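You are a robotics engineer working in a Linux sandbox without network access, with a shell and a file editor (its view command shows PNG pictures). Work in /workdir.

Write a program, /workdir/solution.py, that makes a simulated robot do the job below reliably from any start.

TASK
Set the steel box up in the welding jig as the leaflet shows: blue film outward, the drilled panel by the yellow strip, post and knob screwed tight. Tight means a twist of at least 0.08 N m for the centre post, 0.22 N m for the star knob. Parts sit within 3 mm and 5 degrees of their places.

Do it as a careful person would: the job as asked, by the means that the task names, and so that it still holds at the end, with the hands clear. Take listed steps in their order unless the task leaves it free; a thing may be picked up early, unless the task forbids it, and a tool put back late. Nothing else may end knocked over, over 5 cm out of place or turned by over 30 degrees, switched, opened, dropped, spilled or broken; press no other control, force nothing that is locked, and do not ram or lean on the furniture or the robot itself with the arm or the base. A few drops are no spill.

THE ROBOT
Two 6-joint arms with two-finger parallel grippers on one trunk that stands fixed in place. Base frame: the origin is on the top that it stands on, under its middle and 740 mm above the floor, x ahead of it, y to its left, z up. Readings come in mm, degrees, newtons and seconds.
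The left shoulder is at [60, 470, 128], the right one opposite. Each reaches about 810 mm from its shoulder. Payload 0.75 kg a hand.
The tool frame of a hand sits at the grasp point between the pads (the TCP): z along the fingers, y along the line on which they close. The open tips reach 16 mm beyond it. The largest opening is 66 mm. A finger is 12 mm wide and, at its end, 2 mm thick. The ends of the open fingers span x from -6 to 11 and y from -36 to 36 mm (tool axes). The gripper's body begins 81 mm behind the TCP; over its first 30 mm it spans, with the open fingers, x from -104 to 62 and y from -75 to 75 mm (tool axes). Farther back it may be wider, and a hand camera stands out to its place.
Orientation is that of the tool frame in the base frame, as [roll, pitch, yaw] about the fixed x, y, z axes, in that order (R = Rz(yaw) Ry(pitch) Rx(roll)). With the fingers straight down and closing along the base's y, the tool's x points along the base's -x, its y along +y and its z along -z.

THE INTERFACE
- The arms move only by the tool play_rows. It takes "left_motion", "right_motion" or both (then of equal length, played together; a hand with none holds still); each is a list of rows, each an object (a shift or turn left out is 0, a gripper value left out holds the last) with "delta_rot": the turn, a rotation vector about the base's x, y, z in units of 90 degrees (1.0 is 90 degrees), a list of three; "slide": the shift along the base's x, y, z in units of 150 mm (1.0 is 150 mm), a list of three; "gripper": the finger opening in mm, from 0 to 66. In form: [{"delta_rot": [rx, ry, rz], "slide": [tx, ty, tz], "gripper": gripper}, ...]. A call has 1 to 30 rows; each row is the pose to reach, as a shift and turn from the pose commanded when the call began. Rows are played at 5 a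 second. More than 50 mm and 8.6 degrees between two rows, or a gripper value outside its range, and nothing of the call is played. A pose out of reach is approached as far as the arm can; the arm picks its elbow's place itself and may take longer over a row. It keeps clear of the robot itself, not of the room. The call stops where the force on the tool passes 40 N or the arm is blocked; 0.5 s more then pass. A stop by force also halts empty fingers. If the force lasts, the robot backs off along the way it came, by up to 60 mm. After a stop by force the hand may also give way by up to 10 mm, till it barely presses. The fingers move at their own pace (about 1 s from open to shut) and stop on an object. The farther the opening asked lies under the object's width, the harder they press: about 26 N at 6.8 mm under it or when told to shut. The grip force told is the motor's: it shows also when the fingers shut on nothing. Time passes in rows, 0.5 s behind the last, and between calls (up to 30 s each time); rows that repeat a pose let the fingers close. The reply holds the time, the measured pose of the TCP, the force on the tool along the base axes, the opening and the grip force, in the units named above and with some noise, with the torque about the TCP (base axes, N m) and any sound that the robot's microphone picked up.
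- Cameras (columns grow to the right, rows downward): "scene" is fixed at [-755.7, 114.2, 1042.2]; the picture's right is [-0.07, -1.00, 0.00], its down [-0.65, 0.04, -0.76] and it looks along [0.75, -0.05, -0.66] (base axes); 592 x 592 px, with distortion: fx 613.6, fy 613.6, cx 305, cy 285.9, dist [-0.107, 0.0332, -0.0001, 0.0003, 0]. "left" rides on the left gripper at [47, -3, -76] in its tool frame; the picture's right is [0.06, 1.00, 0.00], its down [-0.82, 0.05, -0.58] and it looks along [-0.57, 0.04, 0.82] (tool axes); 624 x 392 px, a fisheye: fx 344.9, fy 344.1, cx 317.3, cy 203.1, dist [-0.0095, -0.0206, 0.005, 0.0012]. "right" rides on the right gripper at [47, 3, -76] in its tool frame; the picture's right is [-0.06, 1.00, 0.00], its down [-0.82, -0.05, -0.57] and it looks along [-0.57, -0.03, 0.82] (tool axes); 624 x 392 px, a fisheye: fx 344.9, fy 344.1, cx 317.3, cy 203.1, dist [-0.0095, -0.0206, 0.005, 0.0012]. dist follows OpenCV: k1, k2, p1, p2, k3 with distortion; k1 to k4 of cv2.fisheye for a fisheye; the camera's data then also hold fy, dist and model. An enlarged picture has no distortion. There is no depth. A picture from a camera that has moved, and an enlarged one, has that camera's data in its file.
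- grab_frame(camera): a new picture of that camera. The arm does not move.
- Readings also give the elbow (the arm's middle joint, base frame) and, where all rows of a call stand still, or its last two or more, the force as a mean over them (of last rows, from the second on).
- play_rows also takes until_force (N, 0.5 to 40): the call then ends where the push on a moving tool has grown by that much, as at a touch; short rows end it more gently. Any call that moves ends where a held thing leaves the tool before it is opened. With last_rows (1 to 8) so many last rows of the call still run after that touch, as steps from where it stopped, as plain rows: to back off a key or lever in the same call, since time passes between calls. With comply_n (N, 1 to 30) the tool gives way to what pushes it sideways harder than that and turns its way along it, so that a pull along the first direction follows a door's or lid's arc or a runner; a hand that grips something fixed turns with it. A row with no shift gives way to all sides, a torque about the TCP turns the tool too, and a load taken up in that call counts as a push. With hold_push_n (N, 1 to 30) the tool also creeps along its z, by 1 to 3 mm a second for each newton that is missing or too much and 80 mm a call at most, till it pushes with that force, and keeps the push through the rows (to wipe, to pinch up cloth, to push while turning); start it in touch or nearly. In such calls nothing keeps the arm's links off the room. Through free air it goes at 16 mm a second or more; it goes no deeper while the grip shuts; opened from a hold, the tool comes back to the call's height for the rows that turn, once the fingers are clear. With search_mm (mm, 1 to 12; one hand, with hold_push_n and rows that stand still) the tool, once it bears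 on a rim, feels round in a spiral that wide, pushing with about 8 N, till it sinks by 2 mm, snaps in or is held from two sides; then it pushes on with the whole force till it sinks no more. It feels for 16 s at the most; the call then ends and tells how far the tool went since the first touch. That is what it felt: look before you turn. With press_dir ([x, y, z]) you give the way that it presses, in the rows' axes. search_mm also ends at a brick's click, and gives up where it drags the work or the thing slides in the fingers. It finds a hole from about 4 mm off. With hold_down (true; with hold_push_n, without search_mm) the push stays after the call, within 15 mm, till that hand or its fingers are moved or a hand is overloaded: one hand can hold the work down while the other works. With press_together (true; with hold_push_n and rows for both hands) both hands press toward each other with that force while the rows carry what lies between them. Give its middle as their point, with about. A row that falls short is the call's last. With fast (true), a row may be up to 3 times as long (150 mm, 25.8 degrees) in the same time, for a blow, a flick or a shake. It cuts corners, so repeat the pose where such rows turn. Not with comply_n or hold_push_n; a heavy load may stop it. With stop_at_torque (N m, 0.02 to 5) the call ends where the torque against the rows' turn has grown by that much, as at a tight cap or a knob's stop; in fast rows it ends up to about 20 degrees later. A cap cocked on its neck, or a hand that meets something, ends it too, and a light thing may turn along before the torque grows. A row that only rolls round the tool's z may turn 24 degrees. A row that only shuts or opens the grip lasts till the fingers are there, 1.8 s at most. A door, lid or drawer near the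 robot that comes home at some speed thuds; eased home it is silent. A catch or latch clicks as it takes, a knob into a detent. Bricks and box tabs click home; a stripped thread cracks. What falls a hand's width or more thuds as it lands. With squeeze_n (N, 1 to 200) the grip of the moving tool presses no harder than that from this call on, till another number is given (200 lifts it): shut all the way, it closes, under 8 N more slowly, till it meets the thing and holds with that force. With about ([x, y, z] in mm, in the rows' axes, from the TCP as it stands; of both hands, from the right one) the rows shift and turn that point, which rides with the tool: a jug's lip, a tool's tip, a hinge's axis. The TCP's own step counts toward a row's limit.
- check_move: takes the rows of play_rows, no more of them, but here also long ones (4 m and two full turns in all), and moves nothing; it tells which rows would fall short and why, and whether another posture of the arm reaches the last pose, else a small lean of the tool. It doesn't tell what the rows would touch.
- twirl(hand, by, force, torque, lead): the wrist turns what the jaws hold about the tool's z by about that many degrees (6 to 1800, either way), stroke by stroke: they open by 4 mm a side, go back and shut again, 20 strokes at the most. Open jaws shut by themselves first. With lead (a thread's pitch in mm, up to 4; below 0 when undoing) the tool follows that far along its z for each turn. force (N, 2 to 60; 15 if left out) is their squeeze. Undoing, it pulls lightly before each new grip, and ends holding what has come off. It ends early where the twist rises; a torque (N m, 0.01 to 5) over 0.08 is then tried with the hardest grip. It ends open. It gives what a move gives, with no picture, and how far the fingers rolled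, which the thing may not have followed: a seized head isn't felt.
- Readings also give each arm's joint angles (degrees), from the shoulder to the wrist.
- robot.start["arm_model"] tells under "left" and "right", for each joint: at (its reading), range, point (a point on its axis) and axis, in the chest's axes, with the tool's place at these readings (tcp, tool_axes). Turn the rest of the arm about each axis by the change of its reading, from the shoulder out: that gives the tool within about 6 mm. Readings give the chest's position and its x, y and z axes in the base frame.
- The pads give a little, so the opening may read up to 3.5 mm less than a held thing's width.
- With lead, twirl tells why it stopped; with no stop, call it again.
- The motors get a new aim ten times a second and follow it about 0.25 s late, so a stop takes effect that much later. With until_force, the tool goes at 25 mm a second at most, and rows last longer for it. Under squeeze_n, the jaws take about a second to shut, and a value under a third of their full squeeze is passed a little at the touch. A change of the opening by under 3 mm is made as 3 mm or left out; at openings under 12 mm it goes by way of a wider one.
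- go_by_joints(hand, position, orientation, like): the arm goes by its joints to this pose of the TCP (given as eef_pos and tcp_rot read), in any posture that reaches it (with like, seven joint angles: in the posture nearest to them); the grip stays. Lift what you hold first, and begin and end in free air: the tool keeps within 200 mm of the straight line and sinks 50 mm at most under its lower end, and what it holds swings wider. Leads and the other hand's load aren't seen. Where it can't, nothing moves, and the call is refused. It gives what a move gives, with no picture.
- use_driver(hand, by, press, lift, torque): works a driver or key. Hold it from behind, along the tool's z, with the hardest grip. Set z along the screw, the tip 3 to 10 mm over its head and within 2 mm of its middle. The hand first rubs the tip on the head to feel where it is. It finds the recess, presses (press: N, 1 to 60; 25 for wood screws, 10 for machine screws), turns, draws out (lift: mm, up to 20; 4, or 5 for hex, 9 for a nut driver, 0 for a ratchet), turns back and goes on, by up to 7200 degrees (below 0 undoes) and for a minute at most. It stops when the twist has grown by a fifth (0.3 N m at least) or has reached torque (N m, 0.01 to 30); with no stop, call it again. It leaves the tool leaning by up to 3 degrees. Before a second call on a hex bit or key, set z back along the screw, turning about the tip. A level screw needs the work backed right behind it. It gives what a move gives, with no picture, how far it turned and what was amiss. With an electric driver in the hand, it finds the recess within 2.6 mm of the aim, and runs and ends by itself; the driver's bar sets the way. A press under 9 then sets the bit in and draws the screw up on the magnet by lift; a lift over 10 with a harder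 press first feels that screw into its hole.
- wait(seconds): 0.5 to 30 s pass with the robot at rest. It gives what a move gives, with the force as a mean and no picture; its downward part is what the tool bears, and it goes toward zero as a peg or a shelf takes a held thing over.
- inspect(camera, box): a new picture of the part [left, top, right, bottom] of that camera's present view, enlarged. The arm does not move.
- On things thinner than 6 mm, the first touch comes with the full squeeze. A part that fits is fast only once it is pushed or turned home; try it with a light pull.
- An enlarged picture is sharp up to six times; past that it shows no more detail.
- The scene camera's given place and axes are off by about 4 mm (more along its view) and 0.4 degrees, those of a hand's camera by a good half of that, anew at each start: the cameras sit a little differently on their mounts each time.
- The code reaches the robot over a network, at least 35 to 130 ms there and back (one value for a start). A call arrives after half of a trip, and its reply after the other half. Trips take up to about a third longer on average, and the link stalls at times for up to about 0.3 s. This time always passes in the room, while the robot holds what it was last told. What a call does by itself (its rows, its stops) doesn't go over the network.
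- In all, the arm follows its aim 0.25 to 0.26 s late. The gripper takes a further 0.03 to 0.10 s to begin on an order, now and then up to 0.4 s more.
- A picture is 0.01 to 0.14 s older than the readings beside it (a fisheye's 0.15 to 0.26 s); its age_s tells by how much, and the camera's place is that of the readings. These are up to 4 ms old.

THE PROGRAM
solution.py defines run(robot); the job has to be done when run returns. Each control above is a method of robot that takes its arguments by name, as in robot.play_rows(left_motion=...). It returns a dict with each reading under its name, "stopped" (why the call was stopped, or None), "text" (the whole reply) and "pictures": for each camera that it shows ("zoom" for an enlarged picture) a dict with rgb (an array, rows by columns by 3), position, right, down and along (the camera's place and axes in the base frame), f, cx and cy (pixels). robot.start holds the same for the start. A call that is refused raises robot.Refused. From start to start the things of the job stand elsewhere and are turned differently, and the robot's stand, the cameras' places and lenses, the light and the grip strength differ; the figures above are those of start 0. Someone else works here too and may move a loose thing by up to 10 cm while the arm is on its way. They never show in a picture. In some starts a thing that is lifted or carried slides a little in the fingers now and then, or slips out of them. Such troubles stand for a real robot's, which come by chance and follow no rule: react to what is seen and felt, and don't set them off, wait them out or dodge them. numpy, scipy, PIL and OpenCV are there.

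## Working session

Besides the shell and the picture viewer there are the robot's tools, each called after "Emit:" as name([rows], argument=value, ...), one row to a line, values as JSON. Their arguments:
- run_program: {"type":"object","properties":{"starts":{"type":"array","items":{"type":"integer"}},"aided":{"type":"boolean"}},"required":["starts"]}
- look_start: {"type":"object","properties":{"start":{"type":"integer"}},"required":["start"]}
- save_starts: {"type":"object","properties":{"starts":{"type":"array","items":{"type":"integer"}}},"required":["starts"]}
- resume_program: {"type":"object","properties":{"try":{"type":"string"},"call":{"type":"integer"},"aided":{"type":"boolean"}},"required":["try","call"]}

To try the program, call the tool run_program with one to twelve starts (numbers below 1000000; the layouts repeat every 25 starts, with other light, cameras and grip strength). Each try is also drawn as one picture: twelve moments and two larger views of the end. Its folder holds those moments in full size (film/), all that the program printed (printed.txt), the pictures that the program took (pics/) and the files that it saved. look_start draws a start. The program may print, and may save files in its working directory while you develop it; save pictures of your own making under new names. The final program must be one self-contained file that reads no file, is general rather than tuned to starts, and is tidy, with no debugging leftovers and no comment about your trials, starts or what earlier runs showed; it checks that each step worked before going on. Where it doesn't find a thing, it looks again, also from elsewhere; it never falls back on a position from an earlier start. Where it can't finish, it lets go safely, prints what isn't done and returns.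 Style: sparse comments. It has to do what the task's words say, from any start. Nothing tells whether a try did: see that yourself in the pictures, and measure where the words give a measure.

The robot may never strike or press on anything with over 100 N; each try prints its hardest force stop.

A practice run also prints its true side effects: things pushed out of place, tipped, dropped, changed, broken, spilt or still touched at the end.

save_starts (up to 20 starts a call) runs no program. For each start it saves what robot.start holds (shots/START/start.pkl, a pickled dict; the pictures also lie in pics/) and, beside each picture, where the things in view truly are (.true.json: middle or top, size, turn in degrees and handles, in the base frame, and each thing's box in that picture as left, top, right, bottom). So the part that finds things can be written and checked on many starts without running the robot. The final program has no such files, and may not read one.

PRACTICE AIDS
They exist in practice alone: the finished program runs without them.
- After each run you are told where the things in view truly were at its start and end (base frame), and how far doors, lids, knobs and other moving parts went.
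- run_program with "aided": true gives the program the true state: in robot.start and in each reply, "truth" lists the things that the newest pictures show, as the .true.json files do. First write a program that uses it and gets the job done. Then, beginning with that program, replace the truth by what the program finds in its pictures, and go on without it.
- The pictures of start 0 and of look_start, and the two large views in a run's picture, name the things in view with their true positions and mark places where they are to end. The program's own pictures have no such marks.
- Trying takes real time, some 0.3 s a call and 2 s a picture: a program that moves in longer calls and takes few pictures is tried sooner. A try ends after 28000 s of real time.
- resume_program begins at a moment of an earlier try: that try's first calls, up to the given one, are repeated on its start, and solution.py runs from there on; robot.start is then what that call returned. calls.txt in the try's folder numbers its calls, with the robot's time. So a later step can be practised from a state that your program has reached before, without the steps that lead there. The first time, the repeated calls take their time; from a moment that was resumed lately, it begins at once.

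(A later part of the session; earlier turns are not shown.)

```bash
cd /workdir && cat src/k_eyes.py src/e_fit.py
```

```text
def aimed(point, distance, R, given):
    """The tool's pose with these axes at which a point shows clear of the fingers."""
    sight = R @ rot(Y * -15) @ Z
    return pose(point - distance * sight - R @ given[:3, 3], R)


class Scout:
    """Moves the arm about and keeps the knowledge of the table up to date."""

    HIGH = 305.0
    TOUR = ((5, 400), (0, 600), (-22, 600), (-45, 470), (-72, 580), (-68, 380), (-95, 520), (-92, 270))

    def __init__(self, robot):
        self.robot = robot
        self.arm = Arm(robot, "left")
        self.world = World(self.arm)
        self.views = []
        self.held, self.G = None, None

    def balls(self, opening=None):
        balls = hand_points(max(self.arm.opening, opening or 0))
        if self.held:
            balls = np.vstack([balls, with_radius(apply(inv(self.G), self.held.skin), 0)])
        return balls

    def go(self, T, grip=None, beyond=()):
        """Go to a pose by a free way; False if there is none, or the robot would not go on beyond it."""
        arm = self.arm
        way = route(arm, self.world.obstacles(self.held), arm.q, arm.joints(T), self.balls(grip))
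        say('no way' if way is None else 'go %d' % len(way))  #dev
        if way is None or not arm.allows(way + [arm.joints(U) for U in beyond]):
            return False
        arm.sweep(way, grip)
        return True

    def screens(self, *skip):
        if self.held:
            self.held.T = self.arm.T @ inv(self.G)
        return self.world.screens(*skip)

    def park_other_arm(self):
        other = Arm(self.robot, "right")
        if abs(other.q[0]) > 20:
            w = (other.read[:3, 3] - other.shoulder) * (1, 1, 0)
            q = backward(shifted(other.read, unit(w) * min(0, 380 - norm(w)) + Z * (330 - other.read[2, 3])),
                         other.shoulder)
            other.sweep([q, q * (0, 1, 1, 1, 1, 0)])

    def overhead(self, point, yaw, tilt=0.0, toward=0.0):
        """The pose above everything from which a point of the table shows; None where the arm cannot take it."""
        arm = self.arm
        R = downward(yaw, tilt, toward)
        T = aimed(point, 0, R, arm.lens.given)
        sight = R @ rot(Y * -15) @ Z
        T = shifted(T, sight * (self.HIGH - T[2, 3]) / sight[2])
        if slack(arm.model.joints(T, 0)) > 3 and self.world.obstacles().around(T, self.balls()) > 20:
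            return T
        return None

    def view_from_above(self, point, turn=0):
        bearing = heading(point - self.arm.shoulder)
        for tilt in (0, 10, 20, 30, 40):
            for side in (0, -30, -60, 180) if tilt else (0,):
                T = self.overhead(point, bearing + turn + side % -180, tilt, bearing + side)
                if T is not None and self.go(T, 66):
                    self.views = self.views[-19:] + [self.arm.look()]
                    return self.views[-1:]
        return []

    def tour(self, turn=0):
        views = []
        for bearing, distance in self.TOUR:
            views += self.view_from_above(self.arm.shoulder * (1, 1, 0) + rz(bearing) @ X * distance, turn)
        return views

    def fit_stack(self, view, base, start, sigma, reaches):
        """Fit the jig or the rack, together with the parts in it."""
        return refine([view], self.world.group(base), start, sigma, reaches, self.screens(*self.world.stack(base)))

    def get_bearings(self):
        """Find the jig, and learn from sights of it how the hand and its camera truly stand."""
        arm, jig = self.arm, self.world.jig
        self.park_other_arm()
        arm.fix_aim()
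        arm.look()
        arm.sweep([arm.joints(raised(arm.T, self.HIGH, arm.shoulder))], 66)
        self.scene = View(self.robot.grab_frame(camera="scene")["pictures"]["scene"])
        seen = find_jig(self.scene, jig.shape).T
        jig.T = arm.model.origin = levelled(seen, FEET)
        out = heading(jig.centre - arm.shoulder)
        for yaw, tilt, toward in ((0, 0, 0), (80, 0, 0), (160, 15, 0), (90, 20, 90), (0, 20, -60),
                                  (-80, 15, 0), (-160, 0, 0), (-90, 20, -90), (0, 20, 0)):
            T = self.overhead(jig.T[:3, 3], out + yaw, tilt, out + toward)
            if T is None or not self.go(T):
                continue
            if not arm.model.mount.any():
                arm.grip(35)
                close = arm.look(apply(arm.T, Z * TIPS), 40)
                tips = find_fingertips(close, arm.opening)
                arm.model.mount -= deviation(tips.T, close.tool)[:3] * (tips.share > 0.8)
                arm.grip(66)
            self.views.append(arm.look())
            self.learn(self.views[-1], 60 if len(arm.model.sights) < 3 else 24)
        if len(arm.model.sights) < 4 or not arm.model.mount.any():
            raise Trouble("the hand's camera does not show the jig and the fingers well enough")
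        for view in self.tour():
            self.learn(view, 24)
        for view in self.views:
            view.tool = arm.model.tool(view.q, 0)
            view.T = view.tool @ arm.model.camera(view.given)
        self.scene_fix = jig.T @ inv(seen)
        self.scene.T = self.scene_fix @ self.scene.T
        self.world.trunk.T = pose((jig.T - seen)[:3, 3] * (1, 1, 0))

    def learn(self, view, reach):
        """Fit the bare jig to a picture in which it may lie so many pixels off, and correct the arm's model by it."""
        jig, tries = self.world.jig, []
        for yaw in np.arange(-(reach // 20), reach // 20 + 1) * 2.0:
            T = turned(jig.T, rz(yaw))
            score, start, end = best_shift(view, jig.shape, T, reach, self.screens(jig), 2.7)
            tries.append((score, swing(view, T, start, end)))
        fit = best(self.fit_stack(view, jig, T, LOOSE, (6, 6, 4, 3, 2)) for _, T in sorted(tries, key=lambda t: -t[0])[:2])
        say('learn', round(fit.share, 2), fit.count)  #dev
        if fit.share > 0.66 and fit.count > 150:
            self.arm.model.learn(view.q, 0, view, fit)
            jig.T = self.arm.model.jig()

    def take_stock(self, views):
        """Find in these pictures whatever has no known place."""
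        w = self.world
        if w.leaflet.T is None:
            w.leaflet.T = levelled(find_leaflet(views, w.leaflet.shape, w.jig.centre).T)
        if w.rack.T is None:
            w.rack.T = find_rack(views, w)
        panels = [p for p in w.panels if p.T is None]
        if panels and w.rack.T is not None:
            sort_panels(views, panels, w)
        for group in ([w.board], w.blocks, [w.post], [w.ring], [w.cover], [w.washer], [w.knob]):
            lost = [t for t in group if t.T is None]
            if lost == [w.post] and w.board.T is not None:
                w.post.T = find_on_peg(views, w.post, w)
                lost = lost * (w.post.T is None)
            if lost:
                for thing, T in zip(lost, find_things(views, lost[0], w, len(lost))):
                    thing.T = T
                    say('found', thing)  #dev
        w.ground += [t.centre[:2] for t in w.known()]

    def views_round(self, point):
        return [view for turn in (0, 80, -80) for view in self.view_from_above(point * (1, 1, 0), turn)]

    def seek(self, part):
        """Look for a part round its last place, then everywhere."""
        if part.last is not None:
            self.take_stock(self.views_round(part.last[:3, 3]))
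        for turn in (0, 70):
            if part.T is None:
                self.take_stock(self.tour(turn) + self.view_from_above(self.world.jig.centre, turn))
        if part.T is None:
            raise Trouble("the %s is not to be found" % part.name)

    def look_closely(self, part, turn):
        """Review a part from as near as the arm and its neighbours allow."""
        arm, bearing = self.arm, heading(part.centre - self.arm.shoulder)
        for distance, tilt, yaw in itertools.product((160, 220), (0, 15, 30, 45), (turn, 0)):
            T = aimed(part.centre, distance, downward(bearing + yaw, tilt, bearing), arm.lens.given)
            if slack(arm.model.joints(T, 0)) > 2 and self.world.obstacles().around(T, self.balls(66)) > 20 and self.go(T, 66):
                self.review(arm.look(), part)
                return

    def follow_rack(self, views, reach, yaws):
        """Find the rack again near its last place; False if it does not show there."""
        w = self.world
        others = self.screens(*w.stack(w.rack))
        fit = best(self.fit_stack(view, w.rack, T, (5, 5, 1, 0.2, 0.2, 3), (8, 6, 4, 3, 2)) for view in views
                   for T in [w.rack.T] + [T for _, T in search(view, w.group(w.rack), w.rack.T, reach, yaws, others)[:2]])
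        say('rack', round(fit.share, 2), fit.count, deviation(fit.T, w.rack.T))  #dev
        if fit.share > 0.55:
            w.move(w.rack, fit.T)
        return fit.share > 0.55

    def review(self, view, part):
        """Bring a part and its neighbours up to date from a close picture; False if the part is not there."""
        w = self.world
        if part.base is w.rack and not self.follow_rack([view], 10, (0,)):
            self.follow_rack(self.views_round(w.rack.centre), 110, range(-30, 31, 3))
            return False
        for thing in [part] + w.known(part, w.trunk, w.jig, w.rack):
            others = self.screens(thing)
            if thing is not part and (thing.base or norm(thing.centre - part.centre) > thing.radius + 130
                                      or shown(view, thing, thing.T, others)[1] < 0.3):
                continue
            if thing in w.panels:
                fit = refine([view], thing.shape, thing.T, (1.5, 0.7, 0.1, 1, 0.05, 0.7), (6, 4, 3, 2), others)
            else:
                levels = w.levels(thing.centre, thing)
                if thing in w.parts and thing.propped:
                    fit = polish_propped(view, thing, thing.T, others, levels)
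                else:
                    fit = polish(view, thing, thing.T, others)
                if thing is part and (fit.share < 0.85 or part in (w.ring, w.washer, w.knob)):
                    fresh = fit_at(view, part, part.centre, 8, levels, others)
                    fit = fresh if fresh.score > fit.score + 0.08 * fit.count else fit
            say('review', thing, round(fit.share, 2), fit.count, deviation(fit.T, thing.T))  #dev
            if fit.share > 0.62:
                thing.T = fit.T if thing in w.parts else levelled(fit.T, fit.T[2, 3])
            elif thing is part:
                w.lose(part)
                self.take_stock([view] * (part not in w.panels))
                return False
        return True

    def anchor(self, view, base):
        """Refit the jig or the rack to a picture, which takes up what the arm's model misses in this posture."""
        start = self.arm.model.jig() if base is self.world.jig else base.T
        fit = self.fit_stack(view, base, start, (0.7, 0.7, 0.7, 0.1, 0.1, 0.2), (5, 4, 3, 2))
        say('anchor', round(fit.share, 2), fit.count, deviation(fit.T, start))  #dev
        if fit.share > 0.6 and fit.count > 80 and gap(fit.T, start)[0] < 3.5:
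            self.world.move(base, fit.T)

    def from_afar(self):
        """An enlarged picture of the jig from the fixed camera, if it shows enough of it."""
        jig = self.world.jig
        c = self.scene.project(jig.centre + Z * 45)
        half = 150 * self.scene.f[0] / norm(jig.centre - self.scene.T[:3, 3])
        c = np.clip(c, half, vec(self.scene.w, self.scene.h) - half - 1)
        box = [int(v) for v in (*(c - half), *(c + half))]
        view = View(self.robot.inspect(camera="scene", box=box)["pictures"]["zoom"])
        view.T = self.scene_fix @ view.T
        view.screens = [(make_hand(self.arm.opening), self.arm.T)]
        fit = self.fit_stack(view, jig, jig.T, (3, 3, 3, 0.2, 0.2, 0.2), (8, 6, 4, 3, 2))
        view.T = jig.T @ inv(fit.T) @ view.T
        keep(view, 'afar')  #dev
        say('afar', round(fit.share, 2), fit.count, deviation(fit.T, jig.T))  #dev
        return [view] if fit.share > 0.5 else []

    def fit_in_hand(self, views):
        """Measure how the part sits in the fingers; False if it does not show there."""
        part, tool = self.held, self.arm.T
        others = self.screens(part)

        def fitted(x, z, turn, reaches, freedom=1.0):
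            T = tool @ pose((x, 0, z + 8), rot(Y * turn)) @ pose(Z * -8) @ inv(self.G)
            return refine(views, part.shape, T, (3 * freedom, 0.6, 3 * freedom, 1.5, 4 * freedom, 1.5), reaches, others, tool)

        # A panel shows the hand's camera little more than its edge, too little to tell a slide by.
        edge_on = part in self.world.panels and len(views) == 1
        fit = fitted(0, 0, 0, (5, 4, 3, 2), 0.06 if len(views) == 1 else 1.0)
        for tries in (((0, 0, 0),), itertools.product((0, -4, 4), (0, 5), (0, -7, 7, -18, 18))):
            if fit.share < 0.88 and not edge_on:
                slid = best(fitted(*t, (16, 11, 7, 4, 3, 2)) for t in tries)
                fit = slid if slid.score > fit.score + 0.15 * slid.count and slid.count > 0.9 * fit.count else fit
        say('in hand', part.name, round(fit.share, 2), fit.count, deviation(fit.T @ self.G, tool))  #dev
        if fit.share > 0.55:
            self.G = inv(fit.T) @ tool
        return fit.share > 0.55


def sample(image, uv):
    flat = uv.reshape(-1, 2).astype(np.float32)
    pad = -len(flat) % 1024
    grid = np.vstack([flat, np.zeros((pad, 2), np.float32)]).reshape(-1, 1024, 2)
    out = cv2.remap(image, grid, None, cv2.INTER_LINEAR, borderMode=cv2.BORDER_REPLICATE)
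    return out.reshape((-1,) + image.shape[2:])[:len(flat)].reshape(uv.shape[:-1] + image.shape[2:])


def screened(P, eye, others, grow):
    hidden = np.zeros(len(P), bool)
    for shape, T in others:
        hidden |= shape.hides(apply(inv(T), P), apply(inv(T), eye), grow)
    return hidden


class Group:
    """Shapes that keep their poses to one another."""

    round = False

    def __init__(self, members):
        self.members = members

    def seen_from(self, eye):
        points, directions = [], []
        for k, (shape, T) in enumerate(self.members):
            P, D = shape.seen_from(apply(inv(T), eye))
            P = apply(T, P)
            keep = ~screened(P, eye, self.members[:k] + self.members[k + 1:], 0.5)
            points.append(P[keep])
            directions.append(D[keep] @ T[:3, :3].T)
        return np.vstack(points), np.vstack(directions)


def outline(view, shape, T, others=()):
    """Edge points of a shape that the picture can show: model points, pixels and their normals."""
    eye = view.T[:3, 3]
    P, D = shape.seen_from(apply(inv(T), eye))
    W = apply(T, P)
    uv = view.project(W)
    along = view.project(apply(T, P + 0.2 * D)) - uv
    keep = view.inside(uv, 3) & ((W - eye) @ view.T[:3, 2] > 5)
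    keep &= np.linalg.norm(along, axis=1) > 0.04 * view.f[0] / np.linalg.norm(W - eye, axis=1)
    keep[keep] = view.past_fingers(W[keep], uv[keep])
    keep[keep] = ~screened(W[keep], eye, [*others, *view.screens], 1.2)
    along = unit(along[keep])
    return P[keep], uv[keep], np.stack([-along[:, 1], along[:, 0]], 1)


def edge_offsets(view, uv, normals, reach):
    """Up to three edges across each point: offsets in pixels and strengths."""
    t = np.arange(-reach - 1.5, reach + 1.51, 0.5)
    along = np.stack([normals[:, 1], -normals[:, 0]], 1)
    grid = uv[:, None] + t[None, :, None] * normals[:, None]
    profile = sum(sample(view.lab, grid + k * along[:, None]) for k in (-1.2, 0, 1.2)) / 3
    g = np.linalg.norm(profile[:, 4:] - profile[:, :-4], axis=2) / 2
    a, b, c = g[:, :-2], g[:, 1:-1], g[:, 2:]
    peak = np.where((b > a) & (b >= c) & (b > 0.3 * g.max(1, keepdims=True)), b, 0)
    where = t[3:-3] + 0.25 * (a - c) / np.minimum(a - 2 * b + c, -1e-6)
    best = np.argsort(-peak, 1)[:, :3]
    return np.take_along_axis(where, best, 1), np.take_along_axis(peak, best, 1)


def nudged(T, x):
    return T @ pose(x[:3], rot(x[3:]))


def deviation(T, ref):
    D = inv(ref) @ T
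    return np.concatenate([D[:3, 3], rotvec(D[:3, :3])])


class Fit:
    def __init__(self, T, share=0.0, count=0, info=None):
        self.T, self.share, self.count = T, share, count
        self.info = np.zeros((6, 6)) if info is None else info
        self.score = count * (2 - 1 / share) if share else -1e6


def refine(views, shape, T, sigma, reaches=(6, 3, 2), others=(), frame=None, prior=None):
    """Fit a shape's edges to pictures; sigma is how far it may stray, in mm and degrees of a frame on it."""
    prior = T if prior is None else prior
    F = np.eye(4) if frame is None else inv(prior) @ frame
    A = np.kron(np.eye(2), F[:3, :3].T)
    A[:3, 3:] = F[:3, :3].T @ np.radians(np.cross(np.eye(3), F[:3, 3])).T
    stiff = A.T @ np.diag(1 / np.square(np.array(sigma, float))) @ A
    stiff[5, 5] += 1e4 * shape.round
    fit = Fit(T)
    for reach in reaches:
        found = []
        for view in views:
            P, uv, normals = outline(view, shape, T, others)
            if len(P):
                found.append((view, P, uv, normals) + edge_offsets(view, uv, normals, reach))
        if sum(len(f[1]) for f in found) < 8:
            return Fit(T)
        for width in (1.0, 0.7, 0.5, 0.4):
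            width = max(1.1, width * reach)
            info, pull, good, total = np.zeros((6, 6)), np.zeros(6), 0, 0
            for view, P, uv, normals, offsets, strength in found:
                now = view.project(apply(T, P))
                slope = np.stack([((view.project(apply(T, P + 0.05 * e)) - now) * normals).sum(1) / 0.05
                                  for e in np.eye(3)], 1)
                J = np.hstack([slope, np.cross(P, slope) * np.pi / 180])
                miss = offsets - ((now - uv) * normals).sum(1)[:, None]
                trust = np.clip((strength - view.grain) / (3 * view.grain), 0, 1)
                weight = trust * np.maximum(1 - (miss / (1.5 * width)) ** 2, 0) ** 2
                pick = np.arange(len(P)), weight.argmax(1)
                w, miss = weight[pick], miss[pick]
                info += J.T @ (J * w[:, None])
                pull += J.T @ (w * miss)
                near = max(1.1, 0.3 * view.f[0] / norm(T[:3, 3] - view.T[:3, 3]))
                good += int(((w > 0.1) & (np.abs(miss) < near)).sum())
                total += len(P)
            T = nudged(T, np.linalg.solve(info + stiff, pull - stiff @ deviation(T, prior)))
            fit = Fit(T, good / total, good, info)
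    return fit


def edge_scores(view, uv, normals, blur):
    """How well the picture's edges run along the given ones; the last but one axis is averaged."""
    t = sample(view.tensor(blur), uv)
    nx, ny = normals[..., 0], normals[..., 1]
    return (t[..., 0] * (nx * nx - ny * ny) + t[..., 1] * 2 * nx * ny).mean(-1)


def best_shift(view, shape, T, reach, others=(), blur=1.5):
    """The shift in the picture at which the shape's edges match best: (score, from, to)."""
    _, uv, normals = outline(view, shape, T, others)
    if len(uv) < 8:
        return -1.0, view.c, view.c
    thin = slice(None, None, 1 + len(uv) // 250)
    steps = np.arange(-reach, reach + 0.1, blur)
    shifts = np.stack(np.meshgrid(steps, steps), -1).reshape(-1, 2)
    scores = edge_scores(view, uv[thin] + shifts[:, None], normals[thin], blur)
    k = int(scores.argmax())
    return float(scores[k]), uv.mean(0), uv.mean(0) + shifts[k]


def search(view, shape, T, reach, yaws=(0,), others=(), about=None):
    """For each turn about the vertical, the best level shift within reach: (score, pose), best first."""
    scale = view.f[0] / norm(T[:3, 3] - view.T[:3, 3])
    blur = min((1.2, 1.8, 2.7, 4, 6), key=lambda b: abs(b - reach * scale / 14))
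    steps = np.arange(-reach, reach + 0.01, blur / scale)
    shifts = np.stack(np.meshgrid(steps, steps), -1).reshape(-1, 2)
    found = []
    for yaw in yaws:
        U = turned(T, rz(yaw), about)
        P, uv, normals = outline(view, shape, U, others)
        if len(P) >= 12:
            thin = slice(None, None, 1 + len(P) // 200)
            W = apply(U, P[thin])
            slope = np.stack([view.project(W + e) - uv[thin] for e in (X, Y)])
            scores = edge_scores(view, uv[thin] + np.tensordot(shifts, slope, 1), normals[thin], blur)
            k = int(scores.argmax())
            found.append((float(scores[k]), shifted(U, vec(*shifts[k], 0))))
    return sorted(found, key=lambda f: -f[0])


def swing(view, T, start, end):
    """The pose turned about the camera, so that one pixel goes to another."""
    a, b = view.rays(np.array([start, end])) @ view.T[:3, :3].T
    return turned(T, between(a, b), view.T[:3, 3])


def best(fits):
    return max(fits, key=lambda f: f.score, default=Fit(np.eye(4)))
```

```bash
cd /workdir && cat src/h_find.py src/z_dev.py t34.py t16.py dev.py ed.py
```

```text
COLOURS = {
    "yellow": lambda l, r, b: (l > 0.35) & (r < 0.03) & (b < -0.42),
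    "red": lambda l, r, b: r > 0.5,
    "ochre": lambda l, r, b: (l > -0.5) & (l < 0.6) & (r > 0.01) & (r < 0.3) & (b < -0.32),
    "tan": lambda l, r, b: (l > 0.15) & (r > -0.04) & (r < 0.15) & (b < -0.08) & (b > -0.32),
    "blue": lambda l, r, b: (r < -0.25) & (b > 0.26),
    "white": lambda l, r, b: (l > 0.42) & (r < -0.07) & (b > 0.03),
    "black": lambda l, r, b: (l < 0.2) & (r < -0.06) & (r > -0.25) & (b > 0.05),
    "grey": lambda l, r, b: (r < -0.07) & (r > -0.22) & (b > 0.07),
}
LEVEL = (20, 20, 2, 0.3, 0.3, 10)
LOOSE = (10, 10, 10, 3, 3, 3)


def blobs(view, colour, level, least, others=()):
    """Patches of a colour that cover at least so many mm2, as their points on a level; largest first."""
    eye = view.T[:3, 3]
    mask = COLOURS[colour](*view.tint) & view.free
    P = view.on_plane(np.argwhere(mask)[:, ::-1], level)
    mask[mask] = (np.abs(P).max(1) < 900) & ~screened(P, eye, others, 3)
    _, labels, stats, _ = cv2.connectedComponentsWithStats(mask.astype(np.uint8))
    found = []
    for k in np.flatnonzero(stats[1:, 4] >= 12) + 1:
        P = view.on_plane(np.argwhere(labels == k)[:, ::-1], level)
        area = float((np.linalg.norm(eye - P, axis=1) ** 3).sum() / (eye[2] - level) / view.f[0] ** 2)
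        if area > least:
            found.append((area, P))
    return sorted(found, key=lambda f: -f[0])


def long_axis(P):
    return np.linalg.eigh(np.cov(P[:, :2].T))[1][:, 1]


def find_jig(view, jig):
    """The jig in a picture from afar, by its yellow strip."""
    tries = []
    for _, P in blobs(view, "yellow", FEET + PLATE, 300)[:3]:
        for flip in (0, 180):
            R = rz(heading(long_axis(P)) + flip)
            for along in (-60, 0, 60):
                T = pose(P.mean(0) + R @ vec(along, 96, -PLATE), R)
                tries += search(view, jig, T, 35, (-4, -2, 0, 2, 4))[:1]
    tries.sort(key=lambda t: -t[0])
    return best(refine([view], jig, T, (20, 20, 6, 0.4, 0.4, 5), (4, 3, 2)) for _, T in tries[:4])


def find_fingertips(view, opening):
    """How far the fingertips lie from where the camera's given place puts them."""
    tips = make_fingertips(opening)
    view.free[:] = True
    fits = []
    for depth in (-6, -2, 2, 6):
        T = view.tool @ pose(Z * depth)
        _, start, end = best_shift(view, tips, T, view.f[0] / 10, blur=2.7)
        T = pose(swing(view, T, start, end)[:3, 3], T[:3, :3])
        fits.append(refine([view], tips, T, (5, 5, 5, 0.01, 0.01, 0.01), (6, 4, 3, 2)))
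    return best(fits)


def find_leaflet(views, leaflet, centre):
    """The leaflet's stand, as a white slope above the table that faces the work."""
    x, s = (a.ravel() for a in np.meshgrid(np.linspace(-200, 200, 9), (0.04, 0.3, 0.6, 0.95)))
    face = np.stack([x, 150 * s - 97, 260 * s + 2], 1)
    beside = np.vstack([face[:9] * (1, 1, 0) - Y * 15, face[[0, 8, 9, 17]] * (1.15, 1, 1)])
    maps = []
    for view in views:
        l, r, b = view.tint
        white = np.where(view.free, ((l > 0.3) & (r < -0.05) & (b > 0.02)) - 0.5, 0).astype(np.float32)
        white[[0, -1]] = white[:, [0, -1]] = 0
        maps.append(cv2.GaussianBlur(white, (0, 0), 2))

    def scores(tries):
        c, s = np.cos(np.radians(tries[:, 2:])), np.sin(np.radians(tries[:, 2:]))
        x, y, z = np.vstack([face, beside]).T
        P = np.stack([tries[:, :1] + c * x - s * y, tries[:, 1:2] + s * x + c * y, 0 * c + z], -1)
        white = sum(sample(m, view.project(P)) for m, view in zip(maps, views))
        return white[:, :len(face)].mean(1) - white[:, len(face):].mean(1) + 0.5 * white[:, :9].mean(1)

    tries = np.array([(*(centre + rz(a) @ X * r)[:2], a - 90 + turn) for r in range(220, 520, 20)
                      for a in range(-180, 180, 4) for turn in range(-30, 31, 10)])
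    for size in (12, 6, 3):
        top = tries[np.argsort(-scores(tries))[:6]]
        steps = np.stack(np.meshgrid(*[np.arange(-2, 3)] * 3), -1).reshape(-1, 3) * (size, size, size / 4)
        tries = (top[:, None] + steps).reshape(-1, 3)
    x, y, yaw = tries[scores(tries).argmax()]
    return refine(views, leaflet, pose((x, y, 0), rz(yaw)), (10, 10, 1, 0.2, 0.2, 3), (6, 4, 3))


def shown(view, thing, T, others):
    """The pixels of a thing's skin that nothing else hides, and their share of the whole."""
    P = apply(T, thing.skin)
    uv = view.project(P)
    keep = view.inside(uv, 2) & ((P - view.T[:3, 3]) @ view.T[:3, 2] > 5)
    uv = uv[keep].round().astype(int)
    uv = uv[view.free[uv[:, 1], uv[:, 0]] & ~screened(P[keep], view.T[:3, 3], others, -1)]
    return uv, len(uv) / len(P)


def coloured(view, thing, T, others):
    """How much of a thing's place in the picture has its colour."""
    centre = apply(T, thing.middle)
    uv, _ = shown(view, thing, pose(centre, 0.85 * np.eye(3)) @ pose(-centre) @ T, others)
    return float(COLOURS[thing.colour](*view.tint[:, uv[:, 1], uv[:, 0]]).mean()) if len(uv) else 0.0


def polish(view, thing, T, others, sigma=(8, 8, 1.5, 0.4, 0.4, 9)):
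    """Fit a thing that lies about as supposed."""
    scale = view.f[0] / norm(T[:3, 3] - view.T[:3, 3])
    reaches = (12, 8, 5, 3, 2) if scale > 2.5 else (6, 4, 3, 2) if scale > 1.2 else (3, 3, 2)
    return refine([view], thing.shape, T, sigma, reaches, others, pose(apply(T, thing.middle)))


def polish_propped(view, thing, T, others, levels):
    """Fit a thing that may be tilted. One picture tells its distance badly, so it is tried on the nearest level too."""
    fit = polish(view, thing, T, others, (8, 8, 5, 9, 9, 9))
    resting = fit
    for _ in range(2):
        ray, low = apply(resting.T, thing.middle) - view.T[:3, 3], thing.lowest(resting.T)
        drop = min((level - low for level in levels), key=abs)
        resting = polish(view, thing, shifted(resting.T, ray * drop / min(ray[2], -1)), others, (8, 8, 0.2, 4, 4, 4))
    return resting if resting.score > fit.score - 0.12 * fit.count else fit


def fit_at(view, thing, spot, reach, levels, others):
    """The best fit of a thing that lies in any of its ways near the line of sight to a spot."""
    eye = view.T[:3, 3]
    fits = []
    for R, period in thing.rests:
        tries = []
        for level in levels:
            height = apply(thing.lying(R, spot, level), thing.middle)[2]
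            centre = eye + (spot - eye) * (height - eye[2]) / (spot[2] - eye[2])
            yaws = np.arange(0, period, min(12, 280 / thing.radius))
            tries += search(view, thing.shape, thing.lying(R, centre, level), reach, yaws, others, centre)[:2]
        fits += [polish(view, thing, T, others) for _, T in tries]
        if best(fits).share > 0.88 and len(fits) <= 2 * len(levels) and thing.radius > 30:
            break
    fit = best(fits)
    large = thing.radius * view.f[0] / norm(spot - eye) > 25
    if isinstance(thing, Part) and 0.3 < fit.share < (0.88 if large else 0.6):
        for start in sorted(fits, key=lambda f: -f.score)[:2]:
            centre = apply(start.T, thing.middle)
            for tilt in [0 * Z] + [rz(a) @ X * 330 / thing.radius for a in range(0, 360, 60)]:
                T = shifted(turned(start.T, rot(tilt), centre), unit(eye - centre) * 4)
                propped = polish_propped(view, thing, T, others, levels)
                if propped.score > fit.score + 0.15 * fit.count:
                    fits.append(propped)
    return best(fits)


def find_things(views, thing, world, count=1):
    """Poses of things of one kind, from patches of their colour that nothing known explains."""
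    others = world.screens(thing)
    masks = world.screens(thing, world.board)
    size = np.prod(np.sort(np.ptp(thing.skin, axis=0))[1:])
    patches = []
    tops = [0.0] + [top for _, top in world.tops(thing)] * (thing.last is not None)
    for view, top in itertools.product(views, tops):
        for area, P in blobs(view, thing.colour, top + thing.middle[2], 0.15 * size, masks):
            spot = P.mean(0)
            T = thing.lying(thing.rests[0][0], spot, top)
            if area < 3.5 * size and norm(spot[:2] - world.arm.shoulder[:2]) < 860 and top in [0] + world.levels(spot, thing):
                whole = shown(view, thing, T, others)[1] * min(1.0, area / size + 0.4)
                patches.append((whole ** 3 / norm(spot - view.T[:3, 3]), view, spot))
    found, tried = [], []
    twins = [t.centre for t in world.known(thing) if t.name == thing.name]
    for _, view, spot in sorted(patches, key=lambda p: -p[0])[:12 * count]:
        taken = [apply(f.T, thing.middle) for f in found if f.share > 0.8]
        if sum(norm(spot - s) < 25 for s in tried) < 2 and all(norm((spot - s)[:2]) > thing.radius for s in taken):
            tried.append(spot)
            fit = fit_at(view, thing, spot, 0.3 * thing.radius, world.levels(spot, thing), others)
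            new = all(norm(apply(fit.T, thing.middle) - centre) > 0.5 * thing.radius for centre in twins)
            if new and fit.share > 0.55 and coloured(view, thing, fit.T, others) > 0.4:
                found.append(fit)
            if sum(f.share > 0.8 for f in found) == count:
                break
    poses = []
    for fit in sorted(found, key=lambda f: -f.share):
        if all(norm(apply(fit.T, thing.middle) - apply(T, thing.middle)) > thing.radius for T in poses):
            poses.append(fit.T)
    return poses[:count]


def clearest(views, thing, T, others, count):
    """The pictures that show a thing best."""
    ranks = [shown(v, thing, T, others)[1] ** 3 / norm(apply(T, thing.middle) - v.T[:3, 3]) for v in views]
    return [views[k] for k in np.argsort(ranks)[::-1][:count] if ranks[k] > 1e-4]


def find_on_peg(views, post, world):
    others, options = world.screens(post), []
    for side in (-75, 75):
        T = pose(apply(world.board.T, (side, 0, 12)))
        fits = [polish(view, post, U, others) for view in clearest(views, post, T, others, 3)
                for _, U in search(view, post.shape, T, 6, others=others)]
        options += [(np.mean([f.share for f in fits]), best(fits))] if fits else []
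    fit = max(options, key=lambda o: o[0], default=(0, best([])))[1]
    return fit.T if fit.share > 0.55 else None


def levelled(T, height=0.0):
    return pose((*T[:2, 3], height), rz(heading(T[:3, 0])))


def find_rack(views, world):
    """The rack, by the blue panels that stand in it."""
    others = world.screens(world.rack, *world.panels)
    row = make_rack()
    for x in RACK_SLOTS:
        row.boxes.append((vec(x - 1, -50, 10), vec(x + 1, 50, 80)))
        for side in (1, -1):
            for z, face in ((80, Z), (72.5, X * side)):
                row.line((x + side, -42, z), (x + side, 42, z), face)
    patches, fits = [], []
    for view in views:
        found = [P for area, P in blobs(view, "blue", 50, 500, others)
                 if area < 40000 and norm(P.mean(0) - world.arm.shoulder) < 700]
        groups = [np.vstack([Q for Q in found if norm(Q.mean(0) - P.mean(0)) < 170]) for P in found]
        patches += [(view, max(groups, key=len))] if groups else []
    for view, P in sorted(patches, key=lambda p: -len(p[1]))[:3]:
        for _, T in search(view, row, pose(P.mean(0) * (1, 1, 0)), 50, range(0, 180, 4), others)[:2]:
            fits += [refine([view], row, T @ pose(X * step), (8, 8, 0.1, 0.02, 0.02, 4), (4, 3, 2), others)
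                     for step in (-46, 0, 46)]
    return levelled(best(fits).T) if best(fits).share > 0.5 else None


def sort_panels(views, panels, world):
    """Which panel stands in which slot of the rack, and which way its film faces."""
    slots = [world.rack.T @ slot for slot in world.free_slots()]
    scores = np.zeros((len(slots), len(panels), 2))
    for i, slot in enumerate(slots):
        others = world.screens(*panels) + [(world.short[0].shape, T) for T in slots if T is not slot]
        for view in clearest(views, world.plain, slot, others, 5):
            for j, k in np.ndindex(len(panels), 2):
                T = slot @ pose(R=rz(180 * k))
                fit = refine([view], panels[j].shape, T, (2, 2, 1, 0.3, 0.3, 0.5), (3, 2), others)
                facing = unit(view.T[:3, 3] - T[:3, 3]) @ T[:3, 1]
                scores[i, j, k] += max(fit.score, -100) + 600 * facing * (coloured(view, panels[j], T, others) - 0.2)
    for i, j in zip(*linear_sum_assignment(-scores.max(2))):
        if scores[i, j].max() > 100:
            panels[j].T, panels[j].base = slots[i] @ pose(R=rz(180 * scores[i, j].argmax())), world.rack


import pickle, time, traceback, sys
LOG = []
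np.set_printoptions(precision=2, suppress=True, linewidth=200)
_look, _note = Arm.look, Arm.note
TAG = ['']; NOW = [0.0]; CELL = [None]; CALLS = [0]; TRUTH = []
_out = open('say.txt', 'w')
def _fmt(a):
    if isinstance(a, Thing): return a.name + ('(lost)' if a.T is None else '(%.0f,%.0f,%.1f t%.0f y%.0f)' % (*a.centre, angle(a.T[:3, 2], Z), heading(a.T[:3, 0])))
    if isinstance(a, np.ndarray): return '[' + ' '.join('%.1f' % v for v in a.ravel()) + ']'
    if isinstance(a, tuple): return ' '.join(map(_fmt, a))
    if isinstance(a, float): return '%.2f' % a
    return str(a)
def say(*a, loud=False):
    s = '%.0f v%d ' % (NOW[0], sum(e['kind'] == 'view' for e in LOG) - 1) + _fmt(a)
    _out.write(s + '\n'); _out.flush()
    if loud: print(s)
    c = CELL[0]
    if c is not None:
        for e in LOG[::-1]:
            if e['kind'] == 'view':
                if c.held and e.get('tool') is not None and gap(e['tool'], c.arm.T)[0] < 0.5: c.held.T = c.arm.T @ inv(c.G)
                if abs(e['t'] - NOW[0]) < 0.01 or 'after' not in e: e['after'] = [None if t.T is None else t.T.copy() for t in allthings(c.world)]
                break
def allthings(w): return [w.jig, w.leaflet, w.rack, w.board] + w.parts
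def keep(v, tag=None, arm=None):
    c = CELL[0]
    LOG.append(dict(kind='view', tag=tag or TAG[0], rgb=cv2.imencode('.png', v.rgb)[1], T=v.T, f=v.f, c=v.c, dist=v.dist, fisheye=v.fisheye, q=getattr(v, 'q', None), tool=getattr(v, 'tool', None),
                    given=getattr(v, 'given', None), opening=arm and arm.opening, t=NOW[0], load=arm and arm.load, G=c and c.G, held=c and c.held and c.world.parts.index(c.held),
                    before=c and [None if t.T is None else t.T.copy() for t in allthings(c.world)]))
def _look2(self, *a, **k):
    v = _look(self, *a, **k); keep(v, None, self)
    return v
def _note2(self, r):
    _note(self, r); NOW[0] = r['t']
    if self.side == 'left':
        LOG.append(dict(kind='move', tag=TAG[0], t=r['t'], q=self.q, goal=getattr(self, 'goal', None), way=getattr(self, 'way', None), bias=getattr(self, 'bias', None), load=self.load,
                        T=self.T, F=r.get('left_mean force', r['left_force']), M=r['left_moment'], opening=self.opening, grip=r['left_grip_force'], stopped=r['stopped'], text=r['text']))
        if r['stopped'] or 'out of reach' in r['text'] or 'sound' in r['text'].lower(): say('REPLY', r['stopped'], ' | '.join(l for l in r['text'].splitlines() if not l.startswith(('left', 'right', 'chest', 't:')))[:400])
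_send = Arm.send
def _send2(self, *a, **k):
    r = _send(self, *a, **k)
    if self.side == 'left' and LOG[-1]['kind'] == 'move': LOG[-1]['aim'] = self.aim; LOG[-1]['rows'] = len(a[0])
    return r
Arm.look, Arm.note, Arm.send = _look2, _note2, _send2
_init = Scout.__init__
def _init2(self, robot):
    _init(self, robot); CELL[0] = self
Scout.__init__ = _init2
def dump(**k):
    c = CELL[0]
    pickle.dump(dict(log=LOG, x=c.arm.model.x, mount=c.arm.model.mount, jig=c.world.jig.T, end=[t.T for t in allthings(c.world)], **k), open('log.pkl', 'wb'))
SEEN = []
def _watch(r):
    c = CELL[0]
    for t in r.get('truth', []):
        p = vec(*t['centre']); key = t['name']
        if c and c.held and norm(p - apply(c.arm.T @ inv(c.G), c.held.middle)) < 30 and key.split()[-1] == c.held.name.split()[-1]:
            if TAG[0] != 'screw': TRUTH.append('held %s %s y%.0f t%.0f' % (key, _fmt(p), t['yaw'], t['tilt']))
            continue
        same = [s for s in SEEN if s[0] == key]
        if not any(norm(s[1] - p) < 1.5 and abs(wrap(s[2] - t['yaw'])) < 2 and abs(s[3] - t['tilt']) < 2 for s in same):
            SEEN[:] = [s for s in SEEN if not (s[0] == key and norm(s[1] - p) < 15)] + [(key, p, t['yaw'], t['tilt'])]
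            if TAG[0] not in ('calib', ''): _out.write('   TRUTH %s %s y%.0f t%.0f\n' % (key, _fmt(p), t['yaw'], t['tilt']))
    return r
class Spy:
    def __init__(s, robot): s.r = robot
    def __getattr__(s, k):
        a = getattr(s.r, k)
        return (lambda **kw: _watch(a(**kw))) if k in ('grab_frame', 'inspect') else a
_run = run
def run(robot):
    _watch(robot.start); t0 = time.time(); _run(Spy(robot)); print('real %.0f s, sim %.0f s' % (time.time() - t0, NOW[0]))
def truth(c, part):
    r = c.robot.r.grab_frame(camera='left') if 'truth' in c.robot.start else {}
    return str([(t['centre'], t['yaw'], t['tilt']) for t in r.get('truth', []) if t['name'].split()[-1] == part.name.split()[-1]])
from t16 import *
import time
class A:
    shoulder=vec(60,470,128); model=Calibration(shoulder)
for s in range(20):
    tr=truth(s); w=World(A); P=Planner(A,w); o='%2d'%s
    def get(n): return [t for t in tr if t['name']==n]
    def put(th,t,dy=0,R=None):
        R=rz(t['yaw']+dy)@(np.eye(3) if R is None else R); th.T=pose(vec(*t['centre'])-R@th.middle,R)
    j=[dict(centre=(315,251),yaw=-135)]
    w.jig.T=pose((*j[0]['centre'][:2],4),rz(j[0]['yaw']))
    for th,n in ((w.rack,'panel rack'),(w.board,'peg board'),(w.washer,'thrust washer'),(w.knob,'star knob'),(w.ring,'purge ring')):
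        if get(n): put(th,get(n)[0])
    for t in get('leaflet')[:1]: w.leaflet.T=pose((*t['centre'][:2],0),rz(t['yaw']))
    for th,seat in ((w.ring,Seat(w.jig,spun(PLATE),(117,72))),(w.washer,Seat(w.jig,spun(PLATE+99),(18,)))):
        if th.T is None: o+=' ?'; continue
        c=P.choose(th,seat); o+=' | %s r%d '%(th.name,norm((th.centre-A.shoulder)[:2]))+('NONE' if c is None else 'cost %.1f lean %d'%(c[0],lean(th.T@c[2])))
        th.T=None
    print(o)
from dev import *
def truth(s):
    out={}
    for f in glob.glob(f'shots/{s}/pics/*.true.json'):
        d=json.load(open(f)); 
        if isinstance(d,dict): d=[v for v in d.values() if isinstance(v,list) and v and isinstance(v[0],dict)][0]
        for t in d: out[(t['name'],tuple(t['centre']))]=t
    return list(out.values())
if __name__=='__main__':
  for s in range(20):
    tr=truth(s); o=f'{s:2d}'
    for n in ('top cover','slotted block','centre post','purge ring','thrust washer','star knob'):
        o+=' |'+n.split()[-1][:2]
        for t in sorted((t for t in tr if t['name']==n),key=lambda t:heading(vec(*t['centre'])-(60,470,0)))[:2]:
            p=vec(*t['centre'])-(60,470,0); o+=' %d@%d'%(norm(p[:2]),heading(p))
    print(o)
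import glob,json,pickle,sys,os
from PIL import Image
for _f in sorted(glob.glob('/workdir/src/[a-y]_*.py')): exec(compile(open(_f).read(),_f,'exec'))
np.set_printoptions(precision=2,suppress=True,linewidth=200)
def loadpic(f):
    d=json.load(open(f.replace('.png','.json'))); d['rgb']=np.array(Image.open(f).convert('RGB')); return d
def save(f,im): Image.fromarray(im).save(f)
def draw(view,items,scale=1,others=()):
    im=cv2.resize(view.rgb,None,fx=scale,fy=scale,interpolation=cv2.INTER_CUBIC)
    cs,_=cv2.findContours((~view.free).astype(np.uint8),cv2.RETR_LIST,cv2.CHAIN_APPROX_SIMPLE)
    cv2.drawContours(im,[(c*scale).astype(np.int32) for c in cs],-1,(0,120,255),1)
    for it in items:
        sh,T=it[:2]; col=it[2] if len(it)>2 else (0,255,0)
        _,uv,n=outline(view,sh,T,others)
        for u in uv:
            x,y=np.round((u+0.5)*scale-0.5).astype(int); im[max(y,0):y+1+(scale>1),max(x,0):x+1+(scale>1)]=col
    return im
def grid(ims,cols,f):
    h=max(i.shape[0] for i in ims);w=max(i.shape[1] for i in ims); rows=(len(ims)+cols-1)//cols
    W=np.zeros((h*rows,w*cols,3),np.uint8)
    for k,i in enumerate(ims): W[h*(k//cols):h*(k//cols)+i.shape[0],w*(k%cols):w*(k%cols)+i.shape[1]]=i
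    save(f,W)
def bundle(build,p,obs,free,iters=4,reach=2.5,sigma=(20,20,20,5,5,5),damp=2.0):
    p=dict(p)
    for it in range(iters):
        sh=build(p); alt=[build({**p,k:p[k]+1e-3}) for k in free]
        H=np.eye(len(free))*damp; g=np.zeros(len(free)); shares=[]
        for o in obs:
            v,T=o[:2]; oth=o[2] if len(o)>2 else ()
            f=refine([v],sh,T,sigma,(3,2),oth); T=o[1]=f.T; shares.append(f.share)
            P,uv,n=outline(v,sh,T,oth)
            if len(P)<10: continue
            off,st=edge_offsets(v,uv,n,reach)
            w=np.clip((st-v.grain)/(3*v.grain),0,1)*np.maximum(1-(off/(reach*1.1))**2,0)**2; k=w.argmax(1); i=np.arange(len(P)); w=w[i,k]; off=off[i,k]
            sl=np.stack([((v.project(apply(T,P+0.05*e))-uv)*n).sum(1)/0.05 for e in np.eye(3)],1); Jp=np.hstack([sl,np.cross(P,sl)*np.pi/180])
            cols=[]
            for a in alt:
                P2,uv2,_=outline(v,a,T,oth)
                if len(P2)!=len(P) or np.abs(P2-P).max()>0.05:
                    j=((P[:,None]-P2[None])**2).sum(2).argmin(1); ok=np.abs(P2[j]-P).max(1)<0.05
                    cols.append(((uv2[j]-uv)*n).sum(1)/1e-3*ok)
                else: cols.append(((uv2-uv)*n).sum(1)/1e-3)
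            Jk=np.stack(cols,1); A=Jp.T@(Jp*w[:,None])+np.diag(1/np.square(sigma)); B=Jp.T@(Jk*w[:,None]); Ai=np.linalg.inv(A)
            H+=Jk.T@(Jk*w[:,None])-B.T@Ai@B; g+=Jk.T@(w*off)-B.T@Ai@(Jp.T@(w*off))
        d=np.linalg.solve(H,g)
        for k,x in zip(free,d): p[k]+=x
        print(it,round(np.mean(shares),3),{k:round(float(p[k]),2) for k in free})
    return p
def qof(r,side='left'):
    j=r[side+'_joint angles']; g=-1 if side=='left' else 1
    return vec(g*j[0],j[1]+CRANK,j[3]-CRANK,g*j[4],j[5],g*j[6])
def mkview(e):
    T=e['T']; v=View(dict(rgb=cv2.imdecode(e['rgb'],1),position=T[:3,3],right=T[:3,0],down=T[:3,1],along=T[:3,2],f=e['f'][0],fy=e['f'][1],cx=e['c'][0],cy=e['c'][1],dist=e['dist'],model='fisheye' if e['fisheye'] else ''))
    v.q,v.tool,v.given,v.opening,v.tag,v.t,v.e=e['q'],e['tool'],e['given'],e['opening'],e['tag'],e['t'],e; v.mask_fingers(v.tool,v.opening+1.2*(e['load']>0)); return v
def loadlog(d): return pickle.load(open(f'/workdir/runs/{d}/log.pkl','rb'))
def views(L,tag=""): return [mkview(e) for e in L['log'] if e['kind']=='view' and e['tag'].startswith(tag)]
def recal(L,vs):
    m=Calibration(vec(60,470,128)); m.x=L['x']; m.mount=L['mount']
    for v in vs:
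        v.tool=m.tool(v.q,v.e['load']); v.T=v.tool@m.camera(v.given); v.mask_fingers(v.tool,v.opening)
    return vs
def over(view,items,size=400,others=(),box=None):
    x0,y0,w,h=box or (0,0,view.w,view.h); k=size/w
    im=cv2.resize(np.ascontiguousarray(view.rgb[y0:y0+h,x0:x0+w]),None,fx=k,fy=k,interpolation=cv2.INTER_AREA if k<1 else cv2.INTER_CUBIC)
    for it in items:
        _,uv,n=outline(view,it[0],it[1],others)
        for u in uv: cv2.circle(im,tuple(int(a) for a in ((u-(x0,y0)+.5)*k-.5)*8),5,it[2] if len(it)>2 else (0,255,0),-1,cv2.LINE_AA,3)
    return im

def recal(L,vs):
    if 'newx' not in L:
        m=Calibration(vec(60,470,128)); m.mount=L['mount']; m.origin=shifted(L['jig'],Z*(FEET-L['jig'][2,3])); m.x=L['x'].copy(); m.x[30:]=0
        if L['jig'][2,3]<1:
            jig=make_jig()
            for v in views(L,'calib')[3:]+views(L,'survey'):
                f=refine([v],jig,L['jig'],LOOSE,(8,6,4,3,2))
                if f.share>.68 and f.count>150: m.learn(v.q,0,v,f)
        L['newx']=m
    m=L['newx']
    for v in vs:
        v.tool=m.tool(v.q,v.e['load']); v.T=v.tool@m.camera(v.given); v.mask_fingers(v.tool,v.opening)
    return vs

def say(*a,**k): pass
def keep(*a,**k): pass
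import types
def world_at(L,e,key='after'):
    w=World(types.SimpleNamespace(shoulder=vec(60,470,128)))
    for t,T in zip([w.jig,w.leaflet,w.rack,w.board]+w.parts,e.get(key) or e['before']): t.T=T
    return w
def getview(L,n):
    e=[e for e in L['log'] if e['kind']=='view'][n]
    if e['tool'] is not None: return mkview(e)
    T=e['T']; v=View(dict(rgb=cv2.imdecode(e['rgb'],1),position=T[:3,3],right=T[:3,0],down=T[:3,1],along=T[:3,2],f=e['f'][0],fy=e['f'][1],cx=e['c'][0],cy=e['c'][1],dist=e['dist'])); v.e=e; return v
def showviews(d,ns,size=624,cols=2,plain=False,box=None):
    L=loadlog(d); ims=[]
    for n in ns:
        v=getview(L,n); w=world_at(L,v.e); bx=box or (0,0,v.w,v.h); k=size/bx[2]
        im=over(v,[],size,box=bx)
        if not plain:
          for t in w.known(w.trunk):
            _,uv,_=outline(v,t.shape,t.T,w.screens(t))
            for u in uv[::2]: cv2.circle(im,tuple(int(a) for a in ((u-bx[:2]+.5)*k-.5)*8),4,(0,255,0) if isinstance(t,Part) else (255,0,255),-1,cv2.LINE_AA,3)
        cv2.putText(im,str(n),(4,16),0,.55,(255,255,0),2); ims.append(im)
    grid(ims,cols,'/tmp/a.png')
TAG=['']
def goodbad(v,shape,T,size,box,others=()):
    im=over(v,[],size,box=box); k=size/box[2]
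    P,uv,n=outline(v,shape,T,others); off,st=edge_offsets(v,uv,n,2)
    near=max(1.1,0.3*v.f[0]/norm(T[:3,3]-v.T[:3,3]))
    ok=((np.abs(off)<near)&(st>v.grain*1.5)).any(1)
    for u,g in zip(uv,ok): cv2.circle(im,tuple(int(a) for a in ((u-box[:2]+.5)*k-.5)*8),12,(0,255,0) if g else (0,200,255),-1,cv2.LINE_AA,3)
    return im
def heldview(d,n):
    L=loadlog(d); v=getview(L,n); w=world_at(L,v.e); return v,w,w.parts[v.e['held']]
def sub(f,*pairs):
    f='/workdir/'+f if '.py' in f and ('/' in f or f.startswith(('exp','dev','build','t'))) else __import__('glob').glob('/workdir/src/'+f+'*')[0]
    s=open(f).read()
    for a,b in zip(pairs[::2],pairs[1::2]):
        assert a in s,(f,a)
        s=s.replace(a,b)
    open(f,'w').write(s)
def cut(f,a,b,new):
    f=__import__('glob').glob('/workdir/src/'+f+'*')[0]; s=open(f).read(); i=s.index(a); j=s.index(b,i) if b else len(s)
    open(f,'w').write(s[:i]+new+s[j:])
```

```bash
cd /workdir && cp -r src backups/05 && grep -h " plan " runs/02[78]_*/say.txt | sed -E 's/^[0-9]+ v[0-9]+ plan ([a-z ]+)\(.*cost ([0-9.]+) width ([0-9]+) opening ([0-9]+) lean ([0-9]+).*/\1 \2 \5/' | awk '{k=$1" "$2; if($1=="washer"||$1=="cover"){k=$1; a[k]=a[k]" "$2"/"$3} else a[k]=a[k]" "$3"/"$4} END{for(k in a) print k":"a[k]}'; ls runs | tail -12; cat build.py
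```

```text
drilled panel: 0.9/0 0.9/0 0.9/0 0.9/0 0.9/0 0.9/0
washer: 4.2/30 3.8/22 2.6/22 2.6/22 2.5/22 3.5/22 1.1/1
star knob: 0.8/0 1.9/25 0.8/0 0.8/0
long panel: 0.9/0 0.9/0 0.9/0 0.9/0 0.9/0 1.0/0
purge ring: 4.6/37 5.2/37 5.4/45 4.5/37 4.6/37 4.6/37 4.5/37 4.6/37 4.6/37 4.6/37 4.6/37 4.4/37 4.6/38 4.6/38 4.7/37 4.5/36
cover: 3.4/30 3.6/30 2.0/7 3.7/29 4.2/30 4.1/30
slotted block: 3.9/30 3.1/29 3.6/22 3.3/29 3.3/29 3.4/30 3.1/0 3.1/14 4.6/30 2.8/7 3.4/30 3.2/15 3.4/0 4.0/30 3.9/30 3.1/29 3.1/15 3.2/29 3.3/17 3.2/7 3.2/7 3.2/7 3.2/7 3.2/7 3.2/7 3.2/7 3.2/7 3.2/7 3.2/7 3.2/7 3.2/7 3.2/7 3.2/7 4.6/30 3.0/0 3.1/7 3.3/30 3.1/15 3.8/29 4.2/22 3.2/30 3.3/30 3.2/30 3.3/29 3.2/30 3.0/0 2.9/7 3.6/30 7.5/52 4.4/30 3.7/29 3.6/22 3.4/33 3.3/31 3.4/21 3.0/29 3.1/30
short panel: 0.8/0 0.9/0 0.8/0 0.9/0 0.9/0 0.8/0 1.0/0 0.9/0 0.8/0 0.9/0 1.0/0 1.2/7
centre post: 0.8/0 1.6/22 1.6/22 0.8/0 1.5/22 1.2/14 1.2/14 1.2/14 0.9/7
026_start0
026_start2
026_start9
027_start0
027_start11
027_start9
028_start0
028_start1
028_start17
028_start2
028_start3
028_start5
import sys,glob
fs=sorted(glob.glob('/workdir/src/[a-y]_*.py'))
if len(sys.argv)>1: fs+=['/workdir/src/z_dev.py']+[f for f in sys.argv[1:] if f!='dev']
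txt=''.join(open(f).read() for f in fs)
if len(sys.argv)==1: txt=''.join(l for l in txt.splitlines(True) if not l.rstrip().endswith('#dev'))
open('/workdir/solution.py','w').write(txt)
compile(open('/workdir/solution.py').read(),'solution.py','exec')
```

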